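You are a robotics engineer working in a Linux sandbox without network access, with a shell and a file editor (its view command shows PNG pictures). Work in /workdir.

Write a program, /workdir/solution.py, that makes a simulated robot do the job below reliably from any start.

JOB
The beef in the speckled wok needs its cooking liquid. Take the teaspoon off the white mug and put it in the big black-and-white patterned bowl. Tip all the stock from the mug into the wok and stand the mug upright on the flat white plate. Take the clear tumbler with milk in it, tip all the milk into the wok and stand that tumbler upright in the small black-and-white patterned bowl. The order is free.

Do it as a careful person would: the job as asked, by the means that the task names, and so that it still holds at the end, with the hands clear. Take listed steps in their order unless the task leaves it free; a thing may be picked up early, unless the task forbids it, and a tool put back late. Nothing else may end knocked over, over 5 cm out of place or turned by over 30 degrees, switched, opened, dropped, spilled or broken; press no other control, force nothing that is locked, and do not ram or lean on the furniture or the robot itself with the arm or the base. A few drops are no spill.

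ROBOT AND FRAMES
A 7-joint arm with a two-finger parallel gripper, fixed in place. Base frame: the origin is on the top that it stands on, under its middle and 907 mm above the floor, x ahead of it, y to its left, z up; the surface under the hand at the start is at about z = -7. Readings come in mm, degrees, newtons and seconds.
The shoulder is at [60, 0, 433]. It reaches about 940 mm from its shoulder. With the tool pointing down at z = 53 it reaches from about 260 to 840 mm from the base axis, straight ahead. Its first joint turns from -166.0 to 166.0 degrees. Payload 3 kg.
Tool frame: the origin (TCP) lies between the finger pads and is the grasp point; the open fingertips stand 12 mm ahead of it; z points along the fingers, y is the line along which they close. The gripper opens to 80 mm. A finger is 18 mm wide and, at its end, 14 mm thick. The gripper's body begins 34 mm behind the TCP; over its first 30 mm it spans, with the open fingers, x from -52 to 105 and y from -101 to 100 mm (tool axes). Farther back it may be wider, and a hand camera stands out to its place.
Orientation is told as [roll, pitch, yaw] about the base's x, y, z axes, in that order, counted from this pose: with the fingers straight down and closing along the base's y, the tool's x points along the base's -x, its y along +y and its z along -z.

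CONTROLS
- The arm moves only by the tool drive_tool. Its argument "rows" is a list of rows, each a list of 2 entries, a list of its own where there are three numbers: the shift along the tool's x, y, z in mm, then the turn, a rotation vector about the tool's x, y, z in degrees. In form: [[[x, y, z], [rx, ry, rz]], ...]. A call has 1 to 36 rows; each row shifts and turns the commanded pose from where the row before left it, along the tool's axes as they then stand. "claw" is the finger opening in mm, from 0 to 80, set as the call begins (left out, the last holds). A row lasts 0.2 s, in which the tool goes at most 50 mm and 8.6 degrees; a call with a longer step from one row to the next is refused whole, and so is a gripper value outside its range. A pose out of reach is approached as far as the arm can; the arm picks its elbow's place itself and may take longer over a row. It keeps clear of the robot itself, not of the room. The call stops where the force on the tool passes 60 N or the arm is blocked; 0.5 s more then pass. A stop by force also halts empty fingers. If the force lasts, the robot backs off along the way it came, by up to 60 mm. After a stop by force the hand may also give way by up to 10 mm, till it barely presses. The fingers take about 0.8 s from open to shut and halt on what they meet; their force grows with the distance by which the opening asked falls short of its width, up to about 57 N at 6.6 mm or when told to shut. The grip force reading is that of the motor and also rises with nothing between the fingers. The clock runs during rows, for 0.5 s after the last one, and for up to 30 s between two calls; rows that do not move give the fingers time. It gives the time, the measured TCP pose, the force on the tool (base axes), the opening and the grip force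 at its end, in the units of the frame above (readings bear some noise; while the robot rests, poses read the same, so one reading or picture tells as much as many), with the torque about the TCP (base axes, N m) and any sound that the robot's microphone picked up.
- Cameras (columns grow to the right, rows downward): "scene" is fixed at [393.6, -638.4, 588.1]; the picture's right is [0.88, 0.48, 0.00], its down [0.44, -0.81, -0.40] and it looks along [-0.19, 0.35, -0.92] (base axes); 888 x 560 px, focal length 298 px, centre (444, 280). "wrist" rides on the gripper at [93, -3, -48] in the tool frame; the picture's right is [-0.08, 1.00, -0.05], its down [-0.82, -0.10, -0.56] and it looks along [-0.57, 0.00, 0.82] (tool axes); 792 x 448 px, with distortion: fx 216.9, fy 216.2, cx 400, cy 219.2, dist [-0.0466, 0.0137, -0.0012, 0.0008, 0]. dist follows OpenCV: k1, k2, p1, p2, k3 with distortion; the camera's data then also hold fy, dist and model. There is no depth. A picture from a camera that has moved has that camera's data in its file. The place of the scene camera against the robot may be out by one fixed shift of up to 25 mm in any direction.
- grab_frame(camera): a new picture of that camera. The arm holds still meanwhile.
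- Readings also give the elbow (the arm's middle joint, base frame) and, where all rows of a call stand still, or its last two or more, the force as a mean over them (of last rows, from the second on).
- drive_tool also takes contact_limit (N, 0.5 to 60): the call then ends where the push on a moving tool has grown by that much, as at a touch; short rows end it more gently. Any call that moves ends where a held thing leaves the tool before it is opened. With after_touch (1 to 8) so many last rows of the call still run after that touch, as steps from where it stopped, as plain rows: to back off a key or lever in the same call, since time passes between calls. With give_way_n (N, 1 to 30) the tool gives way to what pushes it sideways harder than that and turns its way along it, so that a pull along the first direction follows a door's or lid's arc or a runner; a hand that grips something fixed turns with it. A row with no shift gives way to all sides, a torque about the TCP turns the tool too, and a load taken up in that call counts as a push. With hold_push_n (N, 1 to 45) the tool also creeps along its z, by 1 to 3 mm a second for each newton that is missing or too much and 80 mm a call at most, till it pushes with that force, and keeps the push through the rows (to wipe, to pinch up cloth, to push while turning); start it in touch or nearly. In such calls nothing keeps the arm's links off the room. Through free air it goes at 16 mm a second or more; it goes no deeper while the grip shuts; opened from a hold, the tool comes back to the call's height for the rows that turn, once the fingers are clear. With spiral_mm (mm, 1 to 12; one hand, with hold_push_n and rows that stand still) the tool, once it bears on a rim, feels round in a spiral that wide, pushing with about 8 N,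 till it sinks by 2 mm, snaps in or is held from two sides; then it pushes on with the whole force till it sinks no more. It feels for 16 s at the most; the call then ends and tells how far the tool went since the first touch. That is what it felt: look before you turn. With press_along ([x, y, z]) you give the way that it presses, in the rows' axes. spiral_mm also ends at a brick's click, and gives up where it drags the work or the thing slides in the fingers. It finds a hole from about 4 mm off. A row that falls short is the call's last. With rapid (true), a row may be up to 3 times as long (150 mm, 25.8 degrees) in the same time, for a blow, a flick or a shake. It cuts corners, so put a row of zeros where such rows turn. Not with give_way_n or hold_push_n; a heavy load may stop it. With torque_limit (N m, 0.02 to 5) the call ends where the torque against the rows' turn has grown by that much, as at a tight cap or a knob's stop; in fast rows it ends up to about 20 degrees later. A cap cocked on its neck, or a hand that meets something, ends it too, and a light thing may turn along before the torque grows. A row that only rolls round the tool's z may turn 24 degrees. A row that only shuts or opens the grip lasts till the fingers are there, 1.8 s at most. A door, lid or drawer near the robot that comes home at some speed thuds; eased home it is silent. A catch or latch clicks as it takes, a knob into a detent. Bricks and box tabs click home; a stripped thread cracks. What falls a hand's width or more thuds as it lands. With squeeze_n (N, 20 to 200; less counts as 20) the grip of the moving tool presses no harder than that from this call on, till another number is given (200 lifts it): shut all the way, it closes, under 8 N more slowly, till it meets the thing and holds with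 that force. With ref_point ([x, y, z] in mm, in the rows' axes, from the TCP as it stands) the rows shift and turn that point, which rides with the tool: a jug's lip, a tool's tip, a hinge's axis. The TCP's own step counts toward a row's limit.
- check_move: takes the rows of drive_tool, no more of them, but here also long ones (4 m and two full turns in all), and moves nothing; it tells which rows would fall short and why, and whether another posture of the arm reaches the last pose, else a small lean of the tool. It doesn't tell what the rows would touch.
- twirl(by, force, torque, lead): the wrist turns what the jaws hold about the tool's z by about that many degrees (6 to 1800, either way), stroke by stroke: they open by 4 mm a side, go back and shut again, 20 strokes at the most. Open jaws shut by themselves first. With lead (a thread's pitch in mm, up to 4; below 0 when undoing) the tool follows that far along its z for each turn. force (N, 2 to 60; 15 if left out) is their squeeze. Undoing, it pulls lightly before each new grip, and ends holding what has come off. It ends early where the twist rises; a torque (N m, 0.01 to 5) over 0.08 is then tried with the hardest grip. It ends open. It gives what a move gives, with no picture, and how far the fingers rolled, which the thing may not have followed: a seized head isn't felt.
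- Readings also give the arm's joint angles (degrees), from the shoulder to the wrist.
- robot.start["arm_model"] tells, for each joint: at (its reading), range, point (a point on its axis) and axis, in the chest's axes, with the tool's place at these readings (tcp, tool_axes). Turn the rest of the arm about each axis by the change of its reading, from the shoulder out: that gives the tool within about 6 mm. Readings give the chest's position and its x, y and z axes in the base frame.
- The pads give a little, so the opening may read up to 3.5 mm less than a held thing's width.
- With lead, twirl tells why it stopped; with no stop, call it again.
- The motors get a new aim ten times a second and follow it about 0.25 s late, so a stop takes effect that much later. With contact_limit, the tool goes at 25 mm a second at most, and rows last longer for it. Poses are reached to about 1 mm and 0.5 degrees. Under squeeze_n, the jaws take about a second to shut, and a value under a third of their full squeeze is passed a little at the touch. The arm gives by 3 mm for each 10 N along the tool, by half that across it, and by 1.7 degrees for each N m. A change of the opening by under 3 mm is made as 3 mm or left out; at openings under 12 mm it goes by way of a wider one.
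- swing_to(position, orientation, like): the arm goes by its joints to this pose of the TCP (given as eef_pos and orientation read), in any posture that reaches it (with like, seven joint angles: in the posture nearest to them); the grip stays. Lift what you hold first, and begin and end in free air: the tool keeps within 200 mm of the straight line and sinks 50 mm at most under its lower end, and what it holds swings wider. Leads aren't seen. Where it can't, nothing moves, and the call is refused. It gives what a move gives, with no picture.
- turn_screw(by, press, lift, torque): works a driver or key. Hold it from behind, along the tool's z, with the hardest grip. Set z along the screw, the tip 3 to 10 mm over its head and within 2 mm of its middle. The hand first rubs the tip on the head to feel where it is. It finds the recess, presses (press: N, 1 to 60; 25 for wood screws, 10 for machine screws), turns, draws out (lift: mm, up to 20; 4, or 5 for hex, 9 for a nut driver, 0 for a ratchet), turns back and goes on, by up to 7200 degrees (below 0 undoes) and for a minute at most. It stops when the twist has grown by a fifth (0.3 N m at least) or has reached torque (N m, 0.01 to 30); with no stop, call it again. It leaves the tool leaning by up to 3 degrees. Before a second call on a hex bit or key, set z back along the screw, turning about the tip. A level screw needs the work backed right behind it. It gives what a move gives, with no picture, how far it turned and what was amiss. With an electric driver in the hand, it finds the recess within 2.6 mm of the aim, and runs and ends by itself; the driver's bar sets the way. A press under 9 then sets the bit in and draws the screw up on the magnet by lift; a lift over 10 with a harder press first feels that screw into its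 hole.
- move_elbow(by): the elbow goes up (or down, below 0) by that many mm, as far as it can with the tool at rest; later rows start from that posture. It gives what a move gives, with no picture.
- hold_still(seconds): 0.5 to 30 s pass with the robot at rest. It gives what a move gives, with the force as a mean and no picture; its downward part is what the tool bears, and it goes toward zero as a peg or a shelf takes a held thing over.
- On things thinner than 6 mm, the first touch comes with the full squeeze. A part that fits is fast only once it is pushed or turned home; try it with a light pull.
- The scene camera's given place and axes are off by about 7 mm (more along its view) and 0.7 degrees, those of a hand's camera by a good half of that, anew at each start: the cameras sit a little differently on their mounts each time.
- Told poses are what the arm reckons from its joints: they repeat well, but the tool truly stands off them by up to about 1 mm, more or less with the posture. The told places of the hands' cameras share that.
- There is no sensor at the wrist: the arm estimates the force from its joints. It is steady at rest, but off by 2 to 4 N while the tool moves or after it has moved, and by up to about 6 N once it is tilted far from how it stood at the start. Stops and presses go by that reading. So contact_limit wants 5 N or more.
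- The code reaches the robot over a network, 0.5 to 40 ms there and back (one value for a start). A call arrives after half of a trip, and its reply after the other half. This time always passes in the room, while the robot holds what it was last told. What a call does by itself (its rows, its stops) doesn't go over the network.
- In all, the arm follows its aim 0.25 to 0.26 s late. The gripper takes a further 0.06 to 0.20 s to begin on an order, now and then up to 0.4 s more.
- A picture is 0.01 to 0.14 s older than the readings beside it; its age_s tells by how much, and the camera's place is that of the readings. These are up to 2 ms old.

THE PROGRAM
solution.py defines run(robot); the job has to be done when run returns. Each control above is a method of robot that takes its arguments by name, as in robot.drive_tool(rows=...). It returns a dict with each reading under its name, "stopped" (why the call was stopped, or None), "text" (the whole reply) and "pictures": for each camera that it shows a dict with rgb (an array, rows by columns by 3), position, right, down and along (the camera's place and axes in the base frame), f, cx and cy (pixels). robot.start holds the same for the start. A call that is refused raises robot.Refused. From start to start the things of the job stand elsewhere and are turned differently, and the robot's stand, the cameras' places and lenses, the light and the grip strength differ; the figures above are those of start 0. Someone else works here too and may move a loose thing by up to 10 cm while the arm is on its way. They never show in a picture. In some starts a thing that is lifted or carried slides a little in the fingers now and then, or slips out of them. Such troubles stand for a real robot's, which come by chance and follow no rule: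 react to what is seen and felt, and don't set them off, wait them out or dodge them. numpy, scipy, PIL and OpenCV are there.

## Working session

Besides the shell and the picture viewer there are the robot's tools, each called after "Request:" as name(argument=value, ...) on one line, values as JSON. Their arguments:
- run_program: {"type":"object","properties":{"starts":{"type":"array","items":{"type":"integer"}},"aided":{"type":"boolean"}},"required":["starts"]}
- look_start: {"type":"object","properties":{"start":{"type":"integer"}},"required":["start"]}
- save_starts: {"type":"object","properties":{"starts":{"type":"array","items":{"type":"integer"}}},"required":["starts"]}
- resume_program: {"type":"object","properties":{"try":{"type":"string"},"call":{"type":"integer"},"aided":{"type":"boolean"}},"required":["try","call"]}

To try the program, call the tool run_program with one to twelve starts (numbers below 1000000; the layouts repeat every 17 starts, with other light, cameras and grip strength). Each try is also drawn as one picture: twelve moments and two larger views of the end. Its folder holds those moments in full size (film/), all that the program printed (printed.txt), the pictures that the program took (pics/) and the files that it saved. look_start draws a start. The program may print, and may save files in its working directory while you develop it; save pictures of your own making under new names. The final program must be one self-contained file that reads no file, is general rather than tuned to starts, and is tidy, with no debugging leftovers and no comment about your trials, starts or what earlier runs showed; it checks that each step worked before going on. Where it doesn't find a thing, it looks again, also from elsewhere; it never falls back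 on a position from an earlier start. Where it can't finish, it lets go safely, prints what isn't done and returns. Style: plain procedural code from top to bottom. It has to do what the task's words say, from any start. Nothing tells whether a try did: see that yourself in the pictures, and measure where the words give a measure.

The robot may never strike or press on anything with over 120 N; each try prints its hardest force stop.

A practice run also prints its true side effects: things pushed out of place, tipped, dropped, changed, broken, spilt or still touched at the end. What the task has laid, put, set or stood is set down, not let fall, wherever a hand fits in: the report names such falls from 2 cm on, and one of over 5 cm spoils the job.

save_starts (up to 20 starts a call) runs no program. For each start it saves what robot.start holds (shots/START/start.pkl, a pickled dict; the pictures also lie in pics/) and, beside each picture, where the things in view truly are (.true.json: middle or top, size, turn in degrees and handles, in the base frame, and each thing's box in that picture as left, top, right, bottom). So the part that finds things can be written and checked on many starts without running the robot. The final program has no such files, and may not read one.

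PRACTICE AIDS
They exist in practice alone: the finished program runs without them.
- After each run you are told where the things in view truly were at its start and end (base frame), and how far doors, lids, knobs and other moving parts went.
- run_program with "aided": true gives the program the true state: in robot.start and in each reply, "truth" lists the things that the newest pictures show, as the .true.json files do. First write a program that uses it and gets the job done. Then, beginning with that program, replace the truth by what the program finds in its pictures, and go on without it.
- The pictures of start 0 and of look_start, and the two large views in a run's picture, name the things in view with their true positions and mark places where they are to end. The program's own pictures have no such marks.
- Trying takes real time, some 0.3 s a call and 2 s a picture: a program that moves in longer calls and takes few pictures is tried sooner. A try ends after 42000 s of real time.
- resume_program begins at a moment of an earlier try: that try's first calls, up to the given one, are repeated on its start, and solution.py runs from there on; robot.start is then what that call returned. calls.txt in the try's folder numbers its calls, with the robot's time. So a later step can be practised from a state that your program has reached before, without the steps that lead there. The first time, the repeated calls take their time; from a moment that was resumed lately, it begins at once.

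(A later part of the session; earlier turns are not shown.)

```bash
cd /workdir/dev; cat build.sh; wc -l src/*; cat src/a_head.py src/b_arm.py
```

```text
#!/bin/sh
cd /workdir/dev; cat src/*.py "$@" > ../solution.py; python -m py_compile ../solution.py && wc -l ../solution.py; rm -rf ../__pycache__
  104 src/a_head.py
  221 src/b_arm.py
  108 src/c_move.py
  142 src/d_pic.py
  133 src/e_find.py
  370 src/f_job.py
 1078 total
"""Put the teaspoon in the big bowl, then empty the tumbler and the mug into the wok and set them down.

Everything is found with the wrist camera, which is first calibrated on the finger pads. Cups are
pinched at the rim. Each move is rehearsed on a model of the arm, to keep it off the cooker hood,
the wall and the things on the counter. Lengths are in mm and angles in degrees; a pose is a 4 x 4 matrix.
"""
from collections import namedtuple
from contextlib import suppress
from itertools import product
from types import SimpleNamespace

import cv2
import numpy as np
from scipy.optimize import least_squares
from scipy.sparse import csr_matrix
from scipy.sparse.csgraph import dijkstra
from scipy.spatial import cKDTree
from scipy.spatial.transform import Rotation

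X, Y, UP = np.eye(3)
FINGERS_DOWN = np.diag([-1.0, 1.0, -1.0])
STILL = [[0, 0, 0], [0, 0, 0]]

# Usual outer radius of a vessel's rim, its height over the counter, the least match that counts as seeing it, and the
# edges that it shows: each as its distance from the outside, and 1 or -1 where it gets brighter or darker outwards.
Vessel = namedtuple("Vessel", "radius height least edges")
VESSELS = {
    "wok": Vessel(144, 92, 0.3, [(0, 0), (3, 0)]),
    "big bowl": Vessel(105, 85, 0.5, [(0, 0)]),
    "plate": Vessel(100, 20, 0.5, [(0, 0)]),
    "small bowl": Vessel(63, 57, 0.5, [(0, 0)]),
    "tumbler": Vessel(39.5, 91, 0.42, [(0, 1), (3, -1)]),
    "mug": Vessel(39.5, 95, 0.28, [(0, 0), (3.6, 1)])}
# Where each cup is to stand, how far under that vessel's rim it will rest, and the radius of its foot.
Cup = namedtuple("Cup", "stand sunk foot")
CUPS = {"tumbler": Cup("small bowl", 45, 32.5), "mug": Cup("plate", 11, 36.5)}
# The teaspoon from the tip of its bowl to the end of its stem: place, half width, height of its edge.
SPOON = np.array([
    [-70, 1, 11], [-68, 5.5, 11], [-62, 10.5, 10.5], [-55, 13.5, 10], [-47, 14.5, 10], [-39, 13.5, 10], [-32, 11, 10],
    [-25, 5, 10.5], [-20, 2.7, 11.5], [-10, 2.3, 12.5], [10, 2.6, 7], [30, 2.9, 2], [45, 3.4, -0.5], [66, 4, -1],
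    [70, 1, -1]])
HOB_HALF = (302, 185)
HOB_FROM_STAND = (317, -405, 0)  # roughly, in the hob's axes


class Trouble(Exception):
    """A step cannot go on."""


# ---------------------------------------------------------------- geometry

def turn(axis, angle):
    return Rotation.from_rotvec(np.asarray(axis, float) * angle, degrees=True).as_matrix()


def heading(angle):
    angle = np.radians(angle)
    return np.stack([np.cos(angle), np.sin(angle), 0 * angle], -1)


def bearing(vector):
    return np.degrees(np.arctan2(vector[1], vector[0]))


def wrap(angle):
    return (angle + 180) % 360 - 180


def length(vectors):
    return np.linalg.norm(vectors, axis=-1)


def grid(*axes):
    return np.stack(np.meshgrid(*axes, indexing="ij"), -1).reshape(-1, len(axes)).astype(float)


def pose(position=(0, 0, 0), axes=np.eye(3)):
    result = np.eye(4)
    result[:3, :3], result[:3, 3] = axes, position
    return result


def placed(frame, points):
    return np.asarray(points, float) @ frame[:3, :3].T + frame[:3, 3]


def raised(frame, by):
    return pose(UP * by) @ frame


def tilt_of(frame):
    return np.degrees(np.arccos(np.clip(frame[2, 2], -1, 1)))


def leaning(direction, lean):
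    """Tool axes whose fingers lean from straight down towards a direction, with the camera on top."""
    return turn(UP, direction) @ turn(Y, -lean) @ np.diag([1.0, -1.0, -1.0])


def tool_pose(reading):
    axes = Rotation.from_euler("xyz", reading["orientation"], degrees=True).as_matrix() @ FINGERS_DOWN
    return pose(reading["eef_pos"], axes)


# ---------------------------------------------------------------- models of the arm and the room

# Balls that cover the links: a joint, two steps from it as (joint whose axis gives the way, length), radius.
LINK_BALLS = np.array(
    [[1, 2, along, 1, 0, 62] for along in (120, 180, 240)]
    + [[3, 2, 0, 3, aside, 62] for aside in (-62, 0, 62)]
    + [[5, 4, -back, 5, aside, radius] for back, aside, radius in (
        (320, 0, 62), (270, 0, 60), (220, 0, 60), (180, 50, 48), (140, 80, 35), (95, 88, 35), (50, 92, 38),
        (0, 80, 55), (0, 0, 58))])
# Balls that cover the hand and the fingers, in tool axes: x, y, z, radius.
HAND_BALLS = np.vstack([
    grid([-12, 12], np.linspace(-94, 94, 7), [-43], [9]), grid([0], [-70, -35, 0, 35, 70], [-80], [33]),
    grid([-34], [0], [-65, -95], [20]), grid([0], [-75, 75], [-125], [32]),
    grid([0], [0], [-130, -180, -240], [50]), [[100, 0, -60, 30]],
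    grid([0], [-20, 20], [0], [14]), grid([0], [-35, 35], [-24], [14])])
# Balls that cover what is carried, in its own axes.
SPOON_BALLS = grid(range(-15, 61, 15), [0], [5], [11])
CUP_BALLS = grid([-15, 15], [-15, 15], [-20, -55], [22])

# The room in the hob's axes (x along the counter, y towards its front): two corners, distance to keep.
ROOM = np.array([
    [-305, -400, 745, 305, 282, 1500, 55],      # cooker hood
    [-3000, -900, -50, 3000, -245, 2000, 30],   # wall
    [465, -400, 290, 1300, -105, 600, 30],      # shelf
    [-3000, -900, -100, 3000, 560, 0, 0],       # counter
    [-90, 70, 0, 125, 270, 112, 5],             # handle of the wok
    [410, -400, 0, 1300, -50, 280, 5],          # tall bottles along the wall
    [525, -400, 0, 1300, 25, 185, 0],           # bottles and jars before them
    [675, -400, 0, 1300, 280, 150, 5],          # measuring jug
    [-3000, -900, 0, -500, 900, 330, 20]], float)  # whatever stands behind the robot
# The robot's foot plate, column and mast, as upright posts in the base frame: top, radius.
STAND = [((-20, 0, 130), 270), ((60, 0, 330), 120), ((-185, 150, 1500), 45)]
LEAST_EASE = -22  # how far a move may eat into the distances to keep


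def read_arm(start):
    model, origin, axes = start["arm_model"], np.array(start["chest position"]), np.array(start["chest axes"])
    low, high = np.array(model["range"], float).T
    low[3] = max(low[3], 27)  # the arm is straight here
    joint_axes = np.array(model["axis"]) @ axes
    return SimpleNamespace(
        at=np.array(model["at"]), low=low, high=high, points=np.array(model["point"]) @ axes + origin,
        axes=joint_axes / length(joint_axes)[:, None],
        tool=pose(np.array(model["tcp"]) @ axes + origin, (np.array(model["tool_axes"]) @ axes).T))


def forward(arm, joints):
    """Tool poses, joint points and joint axes for rows of joint angles."""
    frames = np.tile(np.eye(4), (len(joints), 1, 1))
    rotation, shift = frames[:, :3, :3], frames[:, :3, 3]
    points, axes = [], []
    for point, axis, angle in zip(arm.points, arm.axes, np.radians(joints - arm.at).T[:, :, None, None]):
        points.append(rotation @ point + shift)
        axes.append(rotation @ axis)
        cross = np.cross(np.eye(3), axis)
        rotation[:] = rotation @ (np.eye(3) + np.sin(angle) * cross + (1 - np.cos(angle)) * (cross @ cross))
        shift[:] = points[-1] - rotation @ point
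    return frames @ arm.tool, np.stack(points, 1), np.stack(axes, 1)


def solve(arm, goals, joints, rounds):
    """Move rows of joint angles to tool poses by the least joint motion, as the arm does; also give the miss."""
    for _ in range(rounds):
        tool, points, axes = forward(arm, joints)
        twist = Rotation.from_matrix(goals[..., :3, :3] @ tool[:, :3, :3].transpose(0, 2, 1)).as_rotvec()
        error = np.hstack([(goals[..., :3, 3] - tool[:, :3, 3]) / 300, twist])
        if length(error).max() < 1e-3:
            break
        effect = np.concatenate([np.cross(axes, tool[:, None, :3, 3] - points) / 300, axes], 2)
        normal = effect.transpose(0, 2, 1) @ effect + 1e-3 * np.eye(6)
        step = np.degrees(effect @ np.linalg.solve(normal, error[..., None]))[..., 0]
        step *= 20 / np.maximum(np.abs(step).max(1, keepdims=True), 20)
        joints = np.clip(joints + step, arm.low, arm.high)
    return joints, 300 * length(error)


def clearance(job, joints, swinging=False):
    """Room to spare around each ball of the arm, beyond the distances to keep, for rows of joint angles."""
    tool, points, axes = forward(job.arm, joints)
    joint, first, along, second, aside, radii = LINK_BALLS.T
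    berth, ignored = (22, set()) if swinging else (2, job.worked_on)
    hand = HAND_BALLS
    if job.load:
        balls = CUP_BALLS if job.load.name in CUPS else SPOON_BALLS
        hand = np.vstack([hand, np.c_[placed(np.linalg.inv(job.load.grip), balls[:, :3]), balls[:, 3] + berth]])
        ignored = ignored | {job.load.name}
    centres = np.concatenate([
        points[:, joint] + axes[:, first] * along[:, None] + axes[:, second] * aside[:, None],
        hand[:, :3] @ tool[:, :3, :3].transpose(0, 2, 1) + tool[:, None, :3, 3]], 1)
    local = placed(np.linalg.inv(job.hob), centres)
    outside = [(np.maximum(box[:3] - local, local - box[3:6]), box[6]) for box in ROOM]
    for top, radius in [(rim.centre + UP * berth, rim.radius + berth) for name, rim in job.rims.items()
                        if name not in ignored] + job.posts:
        offset = centres - top
        outside.append((np.stack([length(offset[..., :2]) - radius, offset[..., 2]], -1), 0))
    gaps = np.min([length(np.maximum(by, 0)) + np.minimum(by.max(-1), 0) - keep for by, keep in outside], 0)
    return gaps - np.r_[radii, hand[:, 3]]


def ease(job, joints):
    """How comfortable postures are: below 0 they come too near an obstacle or the end of a joint."""
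    to_end = np.minimum(joints - job.arm.low, job.arm.high - joints).min(1)
    if job.task in CUPS.keys() - job.emptied:
        to_end = np.minimum(to_end, -joints[:, 2] / 2)  # pouring wants the elbow out to the left
    spare = np.stack([clearance(job, joints).min(1), 2 * (to_end - 7)])
    return np.minimum(spare, 0).sum(0) + np.clip(spare, 0, 25).min(0)


def between(first, second, share):
    """Poses part of the way along the straight lines between rows of poses."""
    twist = Rotation.from_matrix(second[:, :3, :3] @ first[:, :3, :3].transpose(0, 2, 1)).as_rotvec()
    result = first + (second - first) * share
    result[:, :3, :3] = Rotation.from_rotvec(twist * share).as_matrix() @ first[:, :3, :3]
    return result


def steps_between(first, second, shift, angle):
    """How many steps of at most this shift and angle lead from poses to others."""
    twist = Rotation.from_matrix(second[..., :3, :3] @ np.swapaxes(first[..., :3, :3], -1, -2)).magnitude()
    return 1 + int(max(np.max(np.degrees(twist)) / angle, np.max(length((second - first)[..., :3, 3])) / shift))


def rehearse(job, paths, joints):
    """The least ease met when each row of joint angles follows its path of tool poses."""
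    least = np.full(len(joints), np.inf)
    for first, second in zip(paths.swapaxes(0, 1), paths.swapaxes(0, 1)[1:]):
        count = steps_between(first, second, 40, 12)
        for step in range(1, count + 1):
            moved, miss = solve(job.arm, between(first, second, step / count), joints, 4)
            whirl = np.maximum(np.abs(moved - joints).max(1) - 25, 0)
            joints = moved
            least = np.minimum(least, ease(job, joints) - 10 * np.maximum(miss - 1.5, 0) - whirl)
    return least


def postures(job, goal):
    """Distinct sets of joint angles that put the tool at a pose."""
    side = bearing(goal[:3, 3] - job.arm.points[0])
    seeds = np.array([[side - 0.8 * swivel, 40, swivel, 110, forearm, 20, hand] for swivel, (forearm, hand)
                      in product(range(-90, 31, 10), ((-70, -110), (0, -170), (70, -200), (80, 80), (0, 0)))], float)
    joints, miss = solve(job.arm, goal, seeds, 40)
    joints = joints[miss < 0.5]
    return joints[np.unique(np.round(joints / 8), axis=0, return_index=True)[1]]


def swing_safety(job, starts, ends):
    """Least room to spare on swings between rows of joint angles; a part that starts too near has to draw away."""
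    shares = np.linspace(0, 1, 17)[:, None, None] ** 1.3
    joints = starts + (ends - starts) * shares
    spare = clearance(job, joints.reshape(-1, 7), swinging=True).reshape(*joints.shape[:2], -1)
    owed = np.minimum(spare[0] + np.abs(joints - starts)[..., :4].max(2, keepdims=True), 0)
    track = forward(job.arm, joints.reshape(-1, 7))[0][:, :3, 3].reshape(len(shares), -1, 3)
    bulge = length(track - track[0] - (track[-1] - track[0]) * shares).max(0)
    sag = np.minimum(track[0, :, 2], track[-1, :, 2]) - track[..., 2].min(0)
    return np.min([(spare - owed)[1:].min((0, 2)), 150 - bulge, 35 - sag], 0)


def cheapest_way(nodes, links, costs, first, last):
    """The nodes after the first on the cheapest way through a graph."""
    before = dijkstra(csr_matrix((costs, links), (len(nodes),) * 2), indices=first, return_predecessors=True)[1]
    way = []
    while last != first:
        way, last = [nodes[last]] + way, before[last]
    return way


def folded_way(job, start, end):
    """Postures with the elbow folded that lead round the hood from one posture towards another."""
    upper = grid(range(-152, 153, 8), range(-88, 89, 8), range(-152, 153, 8)) + job.random.uniform(-4, 4, 3)
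    nodes = np.hstack([upper, np.tile(start[3:], (len(upper), 1))])
    nodes[:, 3] = job.random.uniform(159, 168)
    nodes[:, 5] = np.maximum(20 - upper[:, 1] * np.cos(np.radians(upper[:, 2])), -20)
    toll = 1 + np.exp(-np.clip(clearance(job, nodes, swinging=True).min(1), -150, 50) / 6)
    tree = cKDTree(upper)
    pairs = tree.query_pairs(14, output_type="ndarray")
    one, other = links = np.vstack([pairs, pairs[:, ::-1]]).T
    return cheapest_way(nodes, links, length(upper[one] - upper[other]) * toll[other],
                        *tree.query([start[:3], end[:3]])[1])


def route(job, end):
    """Joint angles to swing through on the way to a posture, and the room to spare on that way."""
    start = np.array(job.now["joint angles"])
    enough = min(clearance(job, end[None], swinging=True).min(), 0) - 5
    best = ([end], swing_safety(job, start[None], end)[0])
    if best[1] < enough:
        stops = start + (end - start) * job.random.uniform(0.1, 0.9, (900, 1))
        stops += job.random.normal(size=stops.shape) * job.random.uniform(3, 13, (900, 1)) * [2, 1.4, 2, 1.4, 1.5, 1, 2]
        stops = np.clip(stops, job.arm.low + 10, job.arm.high - 14)
        stops = stops[np.argsort(-np.minimum(clearance(job, stops, swinging=True).min(1), 10), kind="stable")[:250]]
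        safety = np.minimum(swing_safety(job, start[None], stops), swing_safety(job, stops, end))
        places = forward(job.arm, np.vstack([start, end, stops]))[0][:, :3, 3]
        detour = length(places[2:] - places[0]) + length(places[2:] - places[1])
        detour += length(stops - start) + length(stops - end)
        pick = np.argmax(np.minimum(safety, 5) - 0.03 * detour)
        best = max(best, ([stops[pick], end], safety[pick]), key=lambda way: way[1])
    if best[1] < enough:
        folded = folded_way(job, start, end)[::-2][::-1]
        unfolding = [np.r_[stop[:3], (stop[3:] + end[3:]) / 2] for stop in folded[-6:]]
        nodes = np.array([start, *folded, *unfolding, end])
        one, other = links = np.triu_indices(len(nodes), 1)
        costs = 1 + (np.minimum(swing_safety(job, nodes[one], nodes[other]), 0) / 8) ** 2
        stops = cheapest_way(nodes, links, costs, 0, len(nodes) - 1)
        safety = swing_safety(job, np.array([start] + stops[:-1]), np.array(stops)).min()
        best = max(best, (stops, safety), key=lambda way: way[1])
    return best


def way_out(job):
    """A posture close by that takes every part of the arm that is near the hood straight away from it."""
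    start = np.array([job.now["joint angles"]])
    steps = job.random.normal(size=(3000, 7)) * [1, 1, 1, 1, 0, 0, 0]
    steps *= 25 / length(steps)[:, None]
    steps = steps[((start + steps > job.arm.low + 10) & (start + steps < job.arm.high - 12)).all(1)]
    before = clearance(job, start)
    gains = [((clearance(job, start + steps * share) - before) / share + 2 * np.maximum(before, 0)).min(1)
             for share in (0.1, 1)]
    heights = forward(job.arm, start + steps)[0][:, 2, 3]
    return (start + steps)[np.argmax(np.min(gains + [heights - 220], 0))]
```

```bash
cd /workdir/dev; cat src/c_move.py src/d_pic.py src/e_find.py
```

```text
# ---------------------------------------------------------------- moving

def drive(job, goals, shift=35, angle=7, **options):
    """Take the tool along straight lines through poses, by at most shift and angle a row; False if stopped."""
    rows, at = [], tool_pose(job.now)
    for goal in goals:
        count = steps_between(at, goal, shift, angle)
        twist = Rotation.from_matrix(at[:3, :3].T @ goal[:3, :3]).as_rotvec(degrees=True) / count
        for step in range(count):
            axes = at[:3, :3] @ turn(twist, step)
            rows.append([(axes.T @ (goal - at)[:3, 3] / count).tolist(), twist.tolist()])
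        at = goal
    for first in range(0, len(rows), 36):
        job.now = job.robot.drive_tool(rows=rows[first:first + 36], **options)
        if job.now["stopped"]:
            return False
    return True


def move(job, goals, shift=35, angle=7, **options):
    if not drive(job, goals, shift, angle, **options):
        raise Trouble("the arm was stopped on its way")


def set_claw(job, opening, **options):
    job.now = job.robot.drive_tool(rows=[STILL] * 2, claw=opening, **options)


def set_elbow(job, height):
    if abs(height - job.now["elbow"][2]) > 10:
        job.now = job.robot.move_elbow(by=height - job.now["elbow"][2])


def swing_straight(job, end):
    """Go to a posture by turning all joints evenly; where that is refused, lead the tool along the same track."""
    joints = np.array([job.now["joint angles"]])
    track = forward(job.arm, np.linspace(joints[0], end, 12))[0]
    angles = Rotation.from_matrix(track[-1, :3, :3] @ FINGERS_DOWN).as_euler("xyz", degrees=True)
    try:
        job.now = job.robot.swing_to(position=track[-1, :3, 3].tolist(), orientation=angles.tolist(), like=end.tolist())
    except job.robot.Refused:
        if rehearse(job, track[None], joints)[0] > LEAST_EASE:
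            drive(job, track[1:], 35, 8.4)
    if job.now["stopped"]:
        raise Trouble("the arm was stopped on its way")
    return np.abs(end - job.now["joint angles"]).max() < 15


def swing(job, end):
    """Go to a posture through free air."""
    for attempt in range(8):
        stops, safety = route(job, end)
        if safety > LEAST_EASE - 2 * attempt and all(swing_straight(job, stop) for stop in stops):
            return
    raise Trouble("there is no clear way for the arm")


def merit(eases):
    return eases + 2 * np.minimum(eases, 0)


def choose(job, paths, costs):
    """The best of several paths of tool poses: its number, the posture to begin it in, and its ease."""
    known, numbers, joints = {}, [], []
    for number, path in enumerate(paths):
        key = path[0].tobytes()
        if key not in known:
            known[key] = postures(job, path[0])
        numbers += [number] * len(known[key])
        joints += list(known[key])
    if not numbers:
        return 0, None, -np.inf
    numbers, joints = np.array(numbers), np.array(joints)
    first_ease = ease(job, joints)
    keep = first_ease >= min(first_ease.max() - 15, 0)
    numbers, joints = numbers[keep], joints[keep]
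    eases = np.minimum(first_ease[keep], rehearse(job, np.array(paths)[numbers], joints))
    best = np.argmax(merit(eases) - np.array(costs)[numbers] - 0.05 * length(joints - job.now["joint angles"]))
    return numbers[best], joints[best], eases[best]


def easiest(job, paths, costs):
    """The best of several paths to follow from where the arm is: its number and its ease."""
    eases = rehearse(job, np.array([[tool_pose(job.now), *path] for path in paths]),
                     np.tile(job.now["joint angles"], (len(paths), 1)))
    number = np.argmax(merit(eases) - costs)
    return number, eases[number]


def begin_best(job, paths, costs=0):
    """Go to the beginning of the best of several paths, in a straight line if that is comfortable; give its number."""
    costs, posture = np.zeros(len(paths)) + costs, None
    number, least = easiest(job, paths, costs)
    to_beat = merit(least) - costs[number] + (30 if job.load and least > LEAST_EASE else 6)
    if to_beat < 9:
        other = choose(job, paths, costs)
        if merit(other[2]) - costs[other[0]] > to_beat:
            number, posture, least = other
    TRACE("best", number, "of", len(paths), "ease", int(least), "cost", int(costs[number]), posture)
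    if least < LEAST_EASE:
        raise Trouble("the arm has no room for a move")
    if posture is None:
        move(job, paths[number][:1])
    else:
        swing(job, posture)
    return number


# ---------------------------------------------------------------- pictures

def project(pic, points):
    """Pixels of points, and which of them lie in the picture."""
    offset = np.asarray(points, float) - pic["position"]
    depth = offset @ pic["along"]
    x, y = (offset @ pic[axis] / np.maximum(depth, 1e-3) for axis in ("right", "down"))
    r2 = np.minimum(x * x + y * y, 6)
    k1, k2, p1, p2, k3 = pic.get("dist", np.zeros(5))
    gain = 1 + r2 * (k1 + r2 * (k2 + r2 * k3))
    u = pic["f"] * (x * gain + 2 * p1 * x * y + p2 * (r2 + 2 * x * x)) + pic["cx"] - 0.5
    v = pic.get("fy", pic["f"]) * (y * gain + p1 * (r2 + 2 * y * y) + 2 * p2 * x * y) + pic["cy"] - 0.5
    rows, columns = pic["rgb"].shape[:2]
    inside = (depth > 5) & (r2 < 6) & (u > 1) & (u < columns - 2) & (v > 1) & (v < rows - 2)
    return np.clip(np.stack([u, v], -1), -3000, 3000), inside


def sample(pic, image, points):
    """Values of an image where points appear, and which of them lie in the picture."""
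    pixels, inside = project(pic, points)
    table = pixels.reshape(-1, pixels.shape[-2], 2).astype(np.float32)
    values = cv2.remap(image, table, None, cv2.INTER_LINEAR, borderMode=cv2.BORDER_REPLICATE)
    return values.reshape(inside.shape + image.shape[2:]), inside


def brightness(pic, blur):
    """The picture in grey, where 1 is about as bright as the counter."""
    grey = cv2.GaussianBlur(pic["rgb"].astype(np.float32).mean(2), (0, 0), blur)
    return grey / np.float32(np.percentile(grey, 70))


def camera_shift(pics):
    """How far the wrist camera sits from its told place, in tool axes, from the dark sides of the pads."""
    edge = np.vstack([grid([9], [9], np.linspace(-4, 7.5, 6)), grid([9], np.linspace(3, 7.5, 6), [9.3]),
                      grid([9], np.linspace(3, 7.5, 6), [-5.8])])
    outward = np.repeat([Y, UP, -UP], 6, 0)
    finger = np.vstack([grid([9], [11, 12.5], [-6, -2, 2, 6]), [[9, 13, -9], [9, 14.5, -12], [9, 16, -15]]])

    def match(pic, side, shifts, gap):
        shade = np.log(brightness(pic, gap) + 0.1)
        dark, around, white = (
            sample(pic, shade, placed(pic["tool"], (points + Y * pic["opening"] / 2) * [1, side, 1]
                                      - shifts[:, None]))[0]
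            for points in (edge - outward * gap, edge + outward * gap, finger))
        contrast = np.clip(around - dark, -0.5, 1.2).reshape(-1, 3, 6).mean(2)
        return (np.sqrt(np.maximum(contrast, 0)) @ [1.5, 1, 0.7] + np.minimum(white.mean(1) - dark.mean(1), 0.8)
                - 2 * dark.std(1) - 3 * white.std(1))

    best = np.zeros(3)
    for reach, step, gap in ((19.5, 1.5, 1.5), (3, 0.5, 0.9), (1, 0.2, 0.7)):
        shifts = best + grid(*[np.arange(-reach, reach + step / 2, step)] * 3)
        scores = np.mean([match(pic, side, shifts, gap) for pic, side in product(pics, (-1, 1))], 0)
        best = shifts[scores.argmax()]
    return best, scores.max()


def hidden_by(pic, points, centres, radii):
    """Which points lie behind any of some balls."""
    rays = points - pic["position"]
    reach = length(rays)
    hidden = np.zeros(reach.shape, bool)
    for centre, radius in zip(centres - pic["position"], radii):
        nearest = np.clip(rays @ centre / reach, 0, reach)
        hidden |= centre @ centre - 2 * nearest * (rays @ centre) / reach + nearest ** 2 < radius ** 2
    return hidden


def clear_of_hand(pic):
    """Which pixels of a wrist picture show neither the fingers nor the palm."""
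    half = pic["opening"] / 2
    blocks = [grid([-10, 10], side * (half + np.array(across)), along) for side in (-1, 1)
              for across, along in (((-2, 16), (-6, 12)), ((3, 22), (-16, -6)), ((6, 31), (-40, -16)))]
    blocks += [grid([-10, 20], [y, y + 20], [-50, -35]) for y in range(-100, 100, 20)]
    clear = np.ones(pic["rgb"].shape[:2], np.uint8)
    for block in blocks:
        cv2.fillConvexPoly(clear, cv2.convexHull(project(pic, placed(pic["tool"], block))[0].astype(np.int32)), 0)
    return clear


def edge_distances(pic):
    """For 16 directions: how far each pixel is from an edge that gets brighter that way, in quarter pixels."""
    shade = brightness(pic, 1.0) * 2000
    dx, dy = cv2.Sobel(shade, -1, 1, 0), cv2.Sobel(shade, -1, 0, 1)
    slope = np.hypot(dx, dy) + 1e-3
    sharp = cv2.morphologyEx(slope, cv2.MORPH_TOPHAT, np.ones((7, 7)))
    grain = max(np.median(sharp), 25)
    edges = pic["clear"] * cv2.Canny(np.int16(dx * sharp / slope), np.int16(dy * sharp / slope),
                                     2.5 * grain, 5 * grain, L2gradient=True)
    way = np.degrees(np.arctan2(dy, dx))
    away = [np.uint8((edges == 0) | (np.abs(wrap(way - angle)) > 22)) for angle in np.arange(16) * 22.5]
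    return np.uint8([np.minimum(4 * cv2.distanceTransform(mask, cv2.DIST_L2, 5), 255) for mask in away])


def find_hob(job, pics):
    """The pose of the middle of the black hob, at whose front corner the robot stands, and how well it shows."""
    cell, half = 6, 170
    steps = np.arange(-half, half + 1) * cell
    points = grid(steps, steps, [job.counter + 5]).reshape(len(steps), len(steps), 3)
    column = job.arm.points[0] * [1, 1, 0] + np.outer(range(130, 500, 60), UP)
    total, weight = np.zeros((2, len(steps), len(steps)), np.float32)
    for pic in pics:
        values, seen = sample(pic, brightness(pic, 0.7), points)
        for height in (60, 100):
            on_stand = points + (pic["position"] - points) * height / pic["position"][2]
            seen &= (np.abs(on_stand[..., 0] + 20) > 215) | (np.abs(on_stand[..., 1]) > 195)
        seen &= ~hidden_by(pic, points, column, [95] * len(column))
        share = seen * (4.0 * sample(pic, pic["clear"], points)[0] if "clear" in pic else 1.0)
        total += share * np.clip((0.5 - values) * 6, -0.5, 1)
        weight += share
    darkness = total / np.maximum(weight, 1)
    window = grid(*[np.arange(-64, 65) * cell] * 2, [0]).reshape(129, 129, 3)
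    beyond = (np.abs(window[8:-8, 8:-8, :2]) - HOB_HALF).max(2)
    pattern = np.select([beyond < -24, beyond < 0, beyond < 24], [0.15, 1, -1]).astype(np.float32)
    shifts = window[56:-56, 56:-56].reshape(-1, 3)
    best = (-np.inf, None)
    for axes in [turn(UP, angle) for angle in range(-90, 91)]:
        table = ((window + HOB_FROM_STAND) @ axes.T / cell + half)[..., 1::-1].astype(np.float32)
        scores = cv2.matchTemplate(cv2.remap(darkness, table, None, cv2.INTER_LINEAR), pattern, cv2.TM_CCORR)
        scores = scores.ravel() / np.abs(pattern).sum() - 0.02 * (length(shifts) / 50) ** 2
        if scores.max() > best[0]:
            best = (scores.max(), pose(axes @ (shifts[scores.argmax()] + HOB_FROM_STAND) + UP * job.counter, axes))
    return best[::-1]


def calibrated(job, pic):
    """A picture of the wrist camera with its true place, the tool's pose and the opening added."""
    tool = camera_pose(pic) @ np.linalg.inv(job.camera)
    pic = dict(pic, tool=tool, opening=job.now["opening"], position=pic["position"] + tool[:3, :3] @ job.camera_shift)
    pic["clear"] = clear_of_hand(pic)
    pic["edges"] = edge_distances(pic)
    return pic


def camera_pose(pic):
    axes = Rotation.from_matrix(np.array([pic["right"], pic["down"], pic["along"]]).T)
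    return pose(pic["position"], axes.as_matrix())


def look(job):
    return calibrated(job, job.robot.grab_frame(camera="wrist")["pictures"]["wrist"])


# ---------------------------------------------------------------- finding things

def outline(points, shade=0):
    """A chain of points as rows of: point, tangent, and 1 or -1 where its right side is brighter or darker."""
    tangents = np.gradient(points, axis=0)
    return np.c_[points, tangents / length(tangents)[:, None], np.full(len(points), shade)]


def rim_outline(name):
    kind = VESSELS[name]
    ring = heading(np.arange(0, 360, 7.5))
    return np.vstack([outline(ring * (kind.radius - inset), shade) for inset, shade in kind.edges])


def cup_outline(name, eye):
    """The rim of a cup and the outline of its body, for an eye at a place in the cup's axes."""
    kind = VESSELS[name]
    half = np.degrees(np.arccos(min(kind.radius / length(eye[:2]), 0.9)))
    arc = heading(bearing(eye) + np.linspace(-half, half, 24))
    foot = arc * CUPS[name].foot - UP * kind.height
    sides = [outline(np.linspace(foot[end], arc[end] * kind.radius, 14)) for end in (0, -1)]
    return np.vstack([rim_outline(name), outline(foot), *sides])


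def handle_outline():
    arc = heading(np.linspace(-75, 75, 14))[:, [0, 2, 1]]
    return np.vstack([outline(arc * size + [40, side, -42]) for size in ([37, 0, 31], [28, 0, 22]) for side in (-3, 3)])


def match(pics, shape, frames, blur):
    """For each of several poses of an outline, the share of it that lies on edges, within a blur in pixels."""
    points = shape[:, :3] @ frames[:, :3, :3].transpose(0, 2, 1) + frames[:, None, :3, 3]
    ahead = points + shape[:, 3:6] @ frames[:, :3, :3].transpose(0, 2, 1)
    total, count = 0, 0.2 * len(shape)
    for pic in pics:
        closeness = max(170 / length(points[0].mean(0) - pic["position"]), 1)
        nearness = np.exp(-0.5 * (np.arange(256) / 4 / blur / closeness) ** 2)
        pixels, seen = project(pic, points)
        tangent = project(pic, ahead)[0] - pixels
        right = np.rint(np.degrees(np.arctan2(tangent[..., 1], tangent[..., 0])) / 22.5).astype(int) + 4
        column, row = np.moveaxis(np.rint(pixels).astype(int), -1, 0) * seen
        brighter, across, darker = (nearness[pic["edges"][(right + by) % 16, row, column]] for by in (0, 4, 8))
        seen &= pic["clear"][row, column] > 0
        total += (seen * (np.maximum(brighter * (shape[:, 6] >= 0), darker * (shape[:, 6] <= 0)) - 0.7 * across)).sum(1)
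        count += seen.sum(1)
    return total / count


def varied(frame, changes):
    """A pose changed by rows of: shift along and turn about its own x, y and z, and growth in percent."""
    frames = np.tile(np.eye(4), (len(changes), 1, 1))
    frames[:, :3, 3] = changes[:, :3]
    frames[:, :3, :3] = Rotation.from_rotvec(changes[:, 3:6], degrees=True).as_matrix()
    frames[:, :3, :3] *= 1 + changes[:, 6, None, None] / 100
    return frame @ frames


def fit(job, pics, shape, frame, spread):
    """Fit an outline near a pose, each change within about its spread: the pose, the scale and the match."""
    changes = job.random.normal(size=(700, 7))
    for blur in (3, 2.2, 1.6, 1.2, 1, 1, 1):
        scores = match(pics, shape, varied(frame, changes * spread), blur)
        best = changes[np.argsort(0.006 * (changes[:, np.nonzero(spread)[0]] ** 2).sum(1) - scores)[:24]]
        changes = best[job.random.integers(12, size=200)]
        changes += job.random.normal(size=(200, len(best))) @ (best - best.mean(0)) / 6
    fitted = varied(frame, best.mean(0)[None] * spread)
    scale = length(fitted[0, :3, 0])
    return pose(fitted[0, :3, 3], fitted[0, :3, :3] / scale), scale, match(pics, shape, fitted, 1.2)[0]


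def search(job, pics, shape, frames, spread, tries=3):
    """The best fit of an outline, begun from the most promising of many poses."""
    scores = match(pics, shape[::2], frames, 3.5)
    fits = []
    for _ in range(tries):
        frame = frames[scores.argmax()]
        fits.append(fit(job, pics, shape, frame, spread))
        scores[np.abs((frames - frame) * [40, 0, 0, 1]).max((1, 2)) < 14] = -1
    return max(fits, key=lambda found: found[2])


def spoon_outline():
    places = np.r_[-70, -69, -67, np.arange(-64, 67, 4.5), 68.5, 70]
    side = np.c_[places, np.interp(places, *SPOON[:, :2].T), np.interp(places, *SPOON[:, ::2].T)]
    return np.vstack([outline(side), outline(side * [1, -1, 1])])


def spread_around(centre, reach, step, turns=(0,)):
    """Level poses on a grid within reach of a point."""
    offsets = grid(*[np.arange(-(reach // step), reach // step + 1) * step] * 2, [0])
    frames = np.array([pose(centre, turn(UP, angle)) for angle in turns])
    shifts = np.zeros((len(offsets), 1, 4, 4))
    shifts[:, 0, :3, 3] = offsets
    return (frames + shifts[length(offsets) <= reach]).reshape(-1, 4, 4)


def dark_inside(pics, centres):
    """Which places show a white ring round a dark middle, as the mug does whether full or empty."""
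    ring, found = heading(np.arange(0, 360, 30)), False
    for pic in pics:
        (rim, seen), (middle, _) = (sample(pic, brightness(pic, 1), centres[:, None] + points)
                                    for points in (ring * 37, ring * 15 - UP * 65))
        white = seen & (rim > 1.5 * np.percentile(middle, 40, axis=1, keepdims=True) + 0.12)
        found |= white.sum(1) >= np.maximum(0.6 * seen.sum(1), 5)
    return found


def find_rim(job, name, pics, centre, reach, rise=0, margin=0):
    """Look for a vessel within reach of a point and clear of the others; if it shows, note where it is."""
    kind = VESSELS[name]
    frames = spread_around(centre, reach, 8)
    for other in job.rims.keys() - job.worked_on - {name, name in CUPS and CUPS[name].stand}:
        apart = length((frames[:, :3, 3] - job.rims[other].centre)[:, :2])
        frames = frames[apart >= min(0.7 * (job.rims[other].radius + kind.radius), apart.max())]
    if name == "mug" and reach:
        dark = dark_inside(pics, frames[:, :3, 3])
        frames = frames[dark >= dark.any()]
    frame, scale, score = search(job, pics, rim_outline(name), frames, [5, 5, rise, 0, 0, 0, 3], 1 + reach // 70)
    TRACE("rim", name, reach, frame[:3, 3], "%.3f %.2f" % (scale, score))
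    if score < kind.least + margin:
        return False
    job.rims[name] = SimpleNamespace(centre=frame[:3, 3], radius=scale * kind.radius)
    return True


def drift_of(job, name, pic):
    """Find a vessel again in a picture and tell how far it is from where it was."""
    before = job.rims[name].centre
    if not (find_rim(job, name, [pic], before, 0, margin=0.1) or find_rim(job, name, [pic], before, 140)):
        raise Trouble(f"the {name} is not to be seen")
    return length(job.rims[name].centre - before)
```

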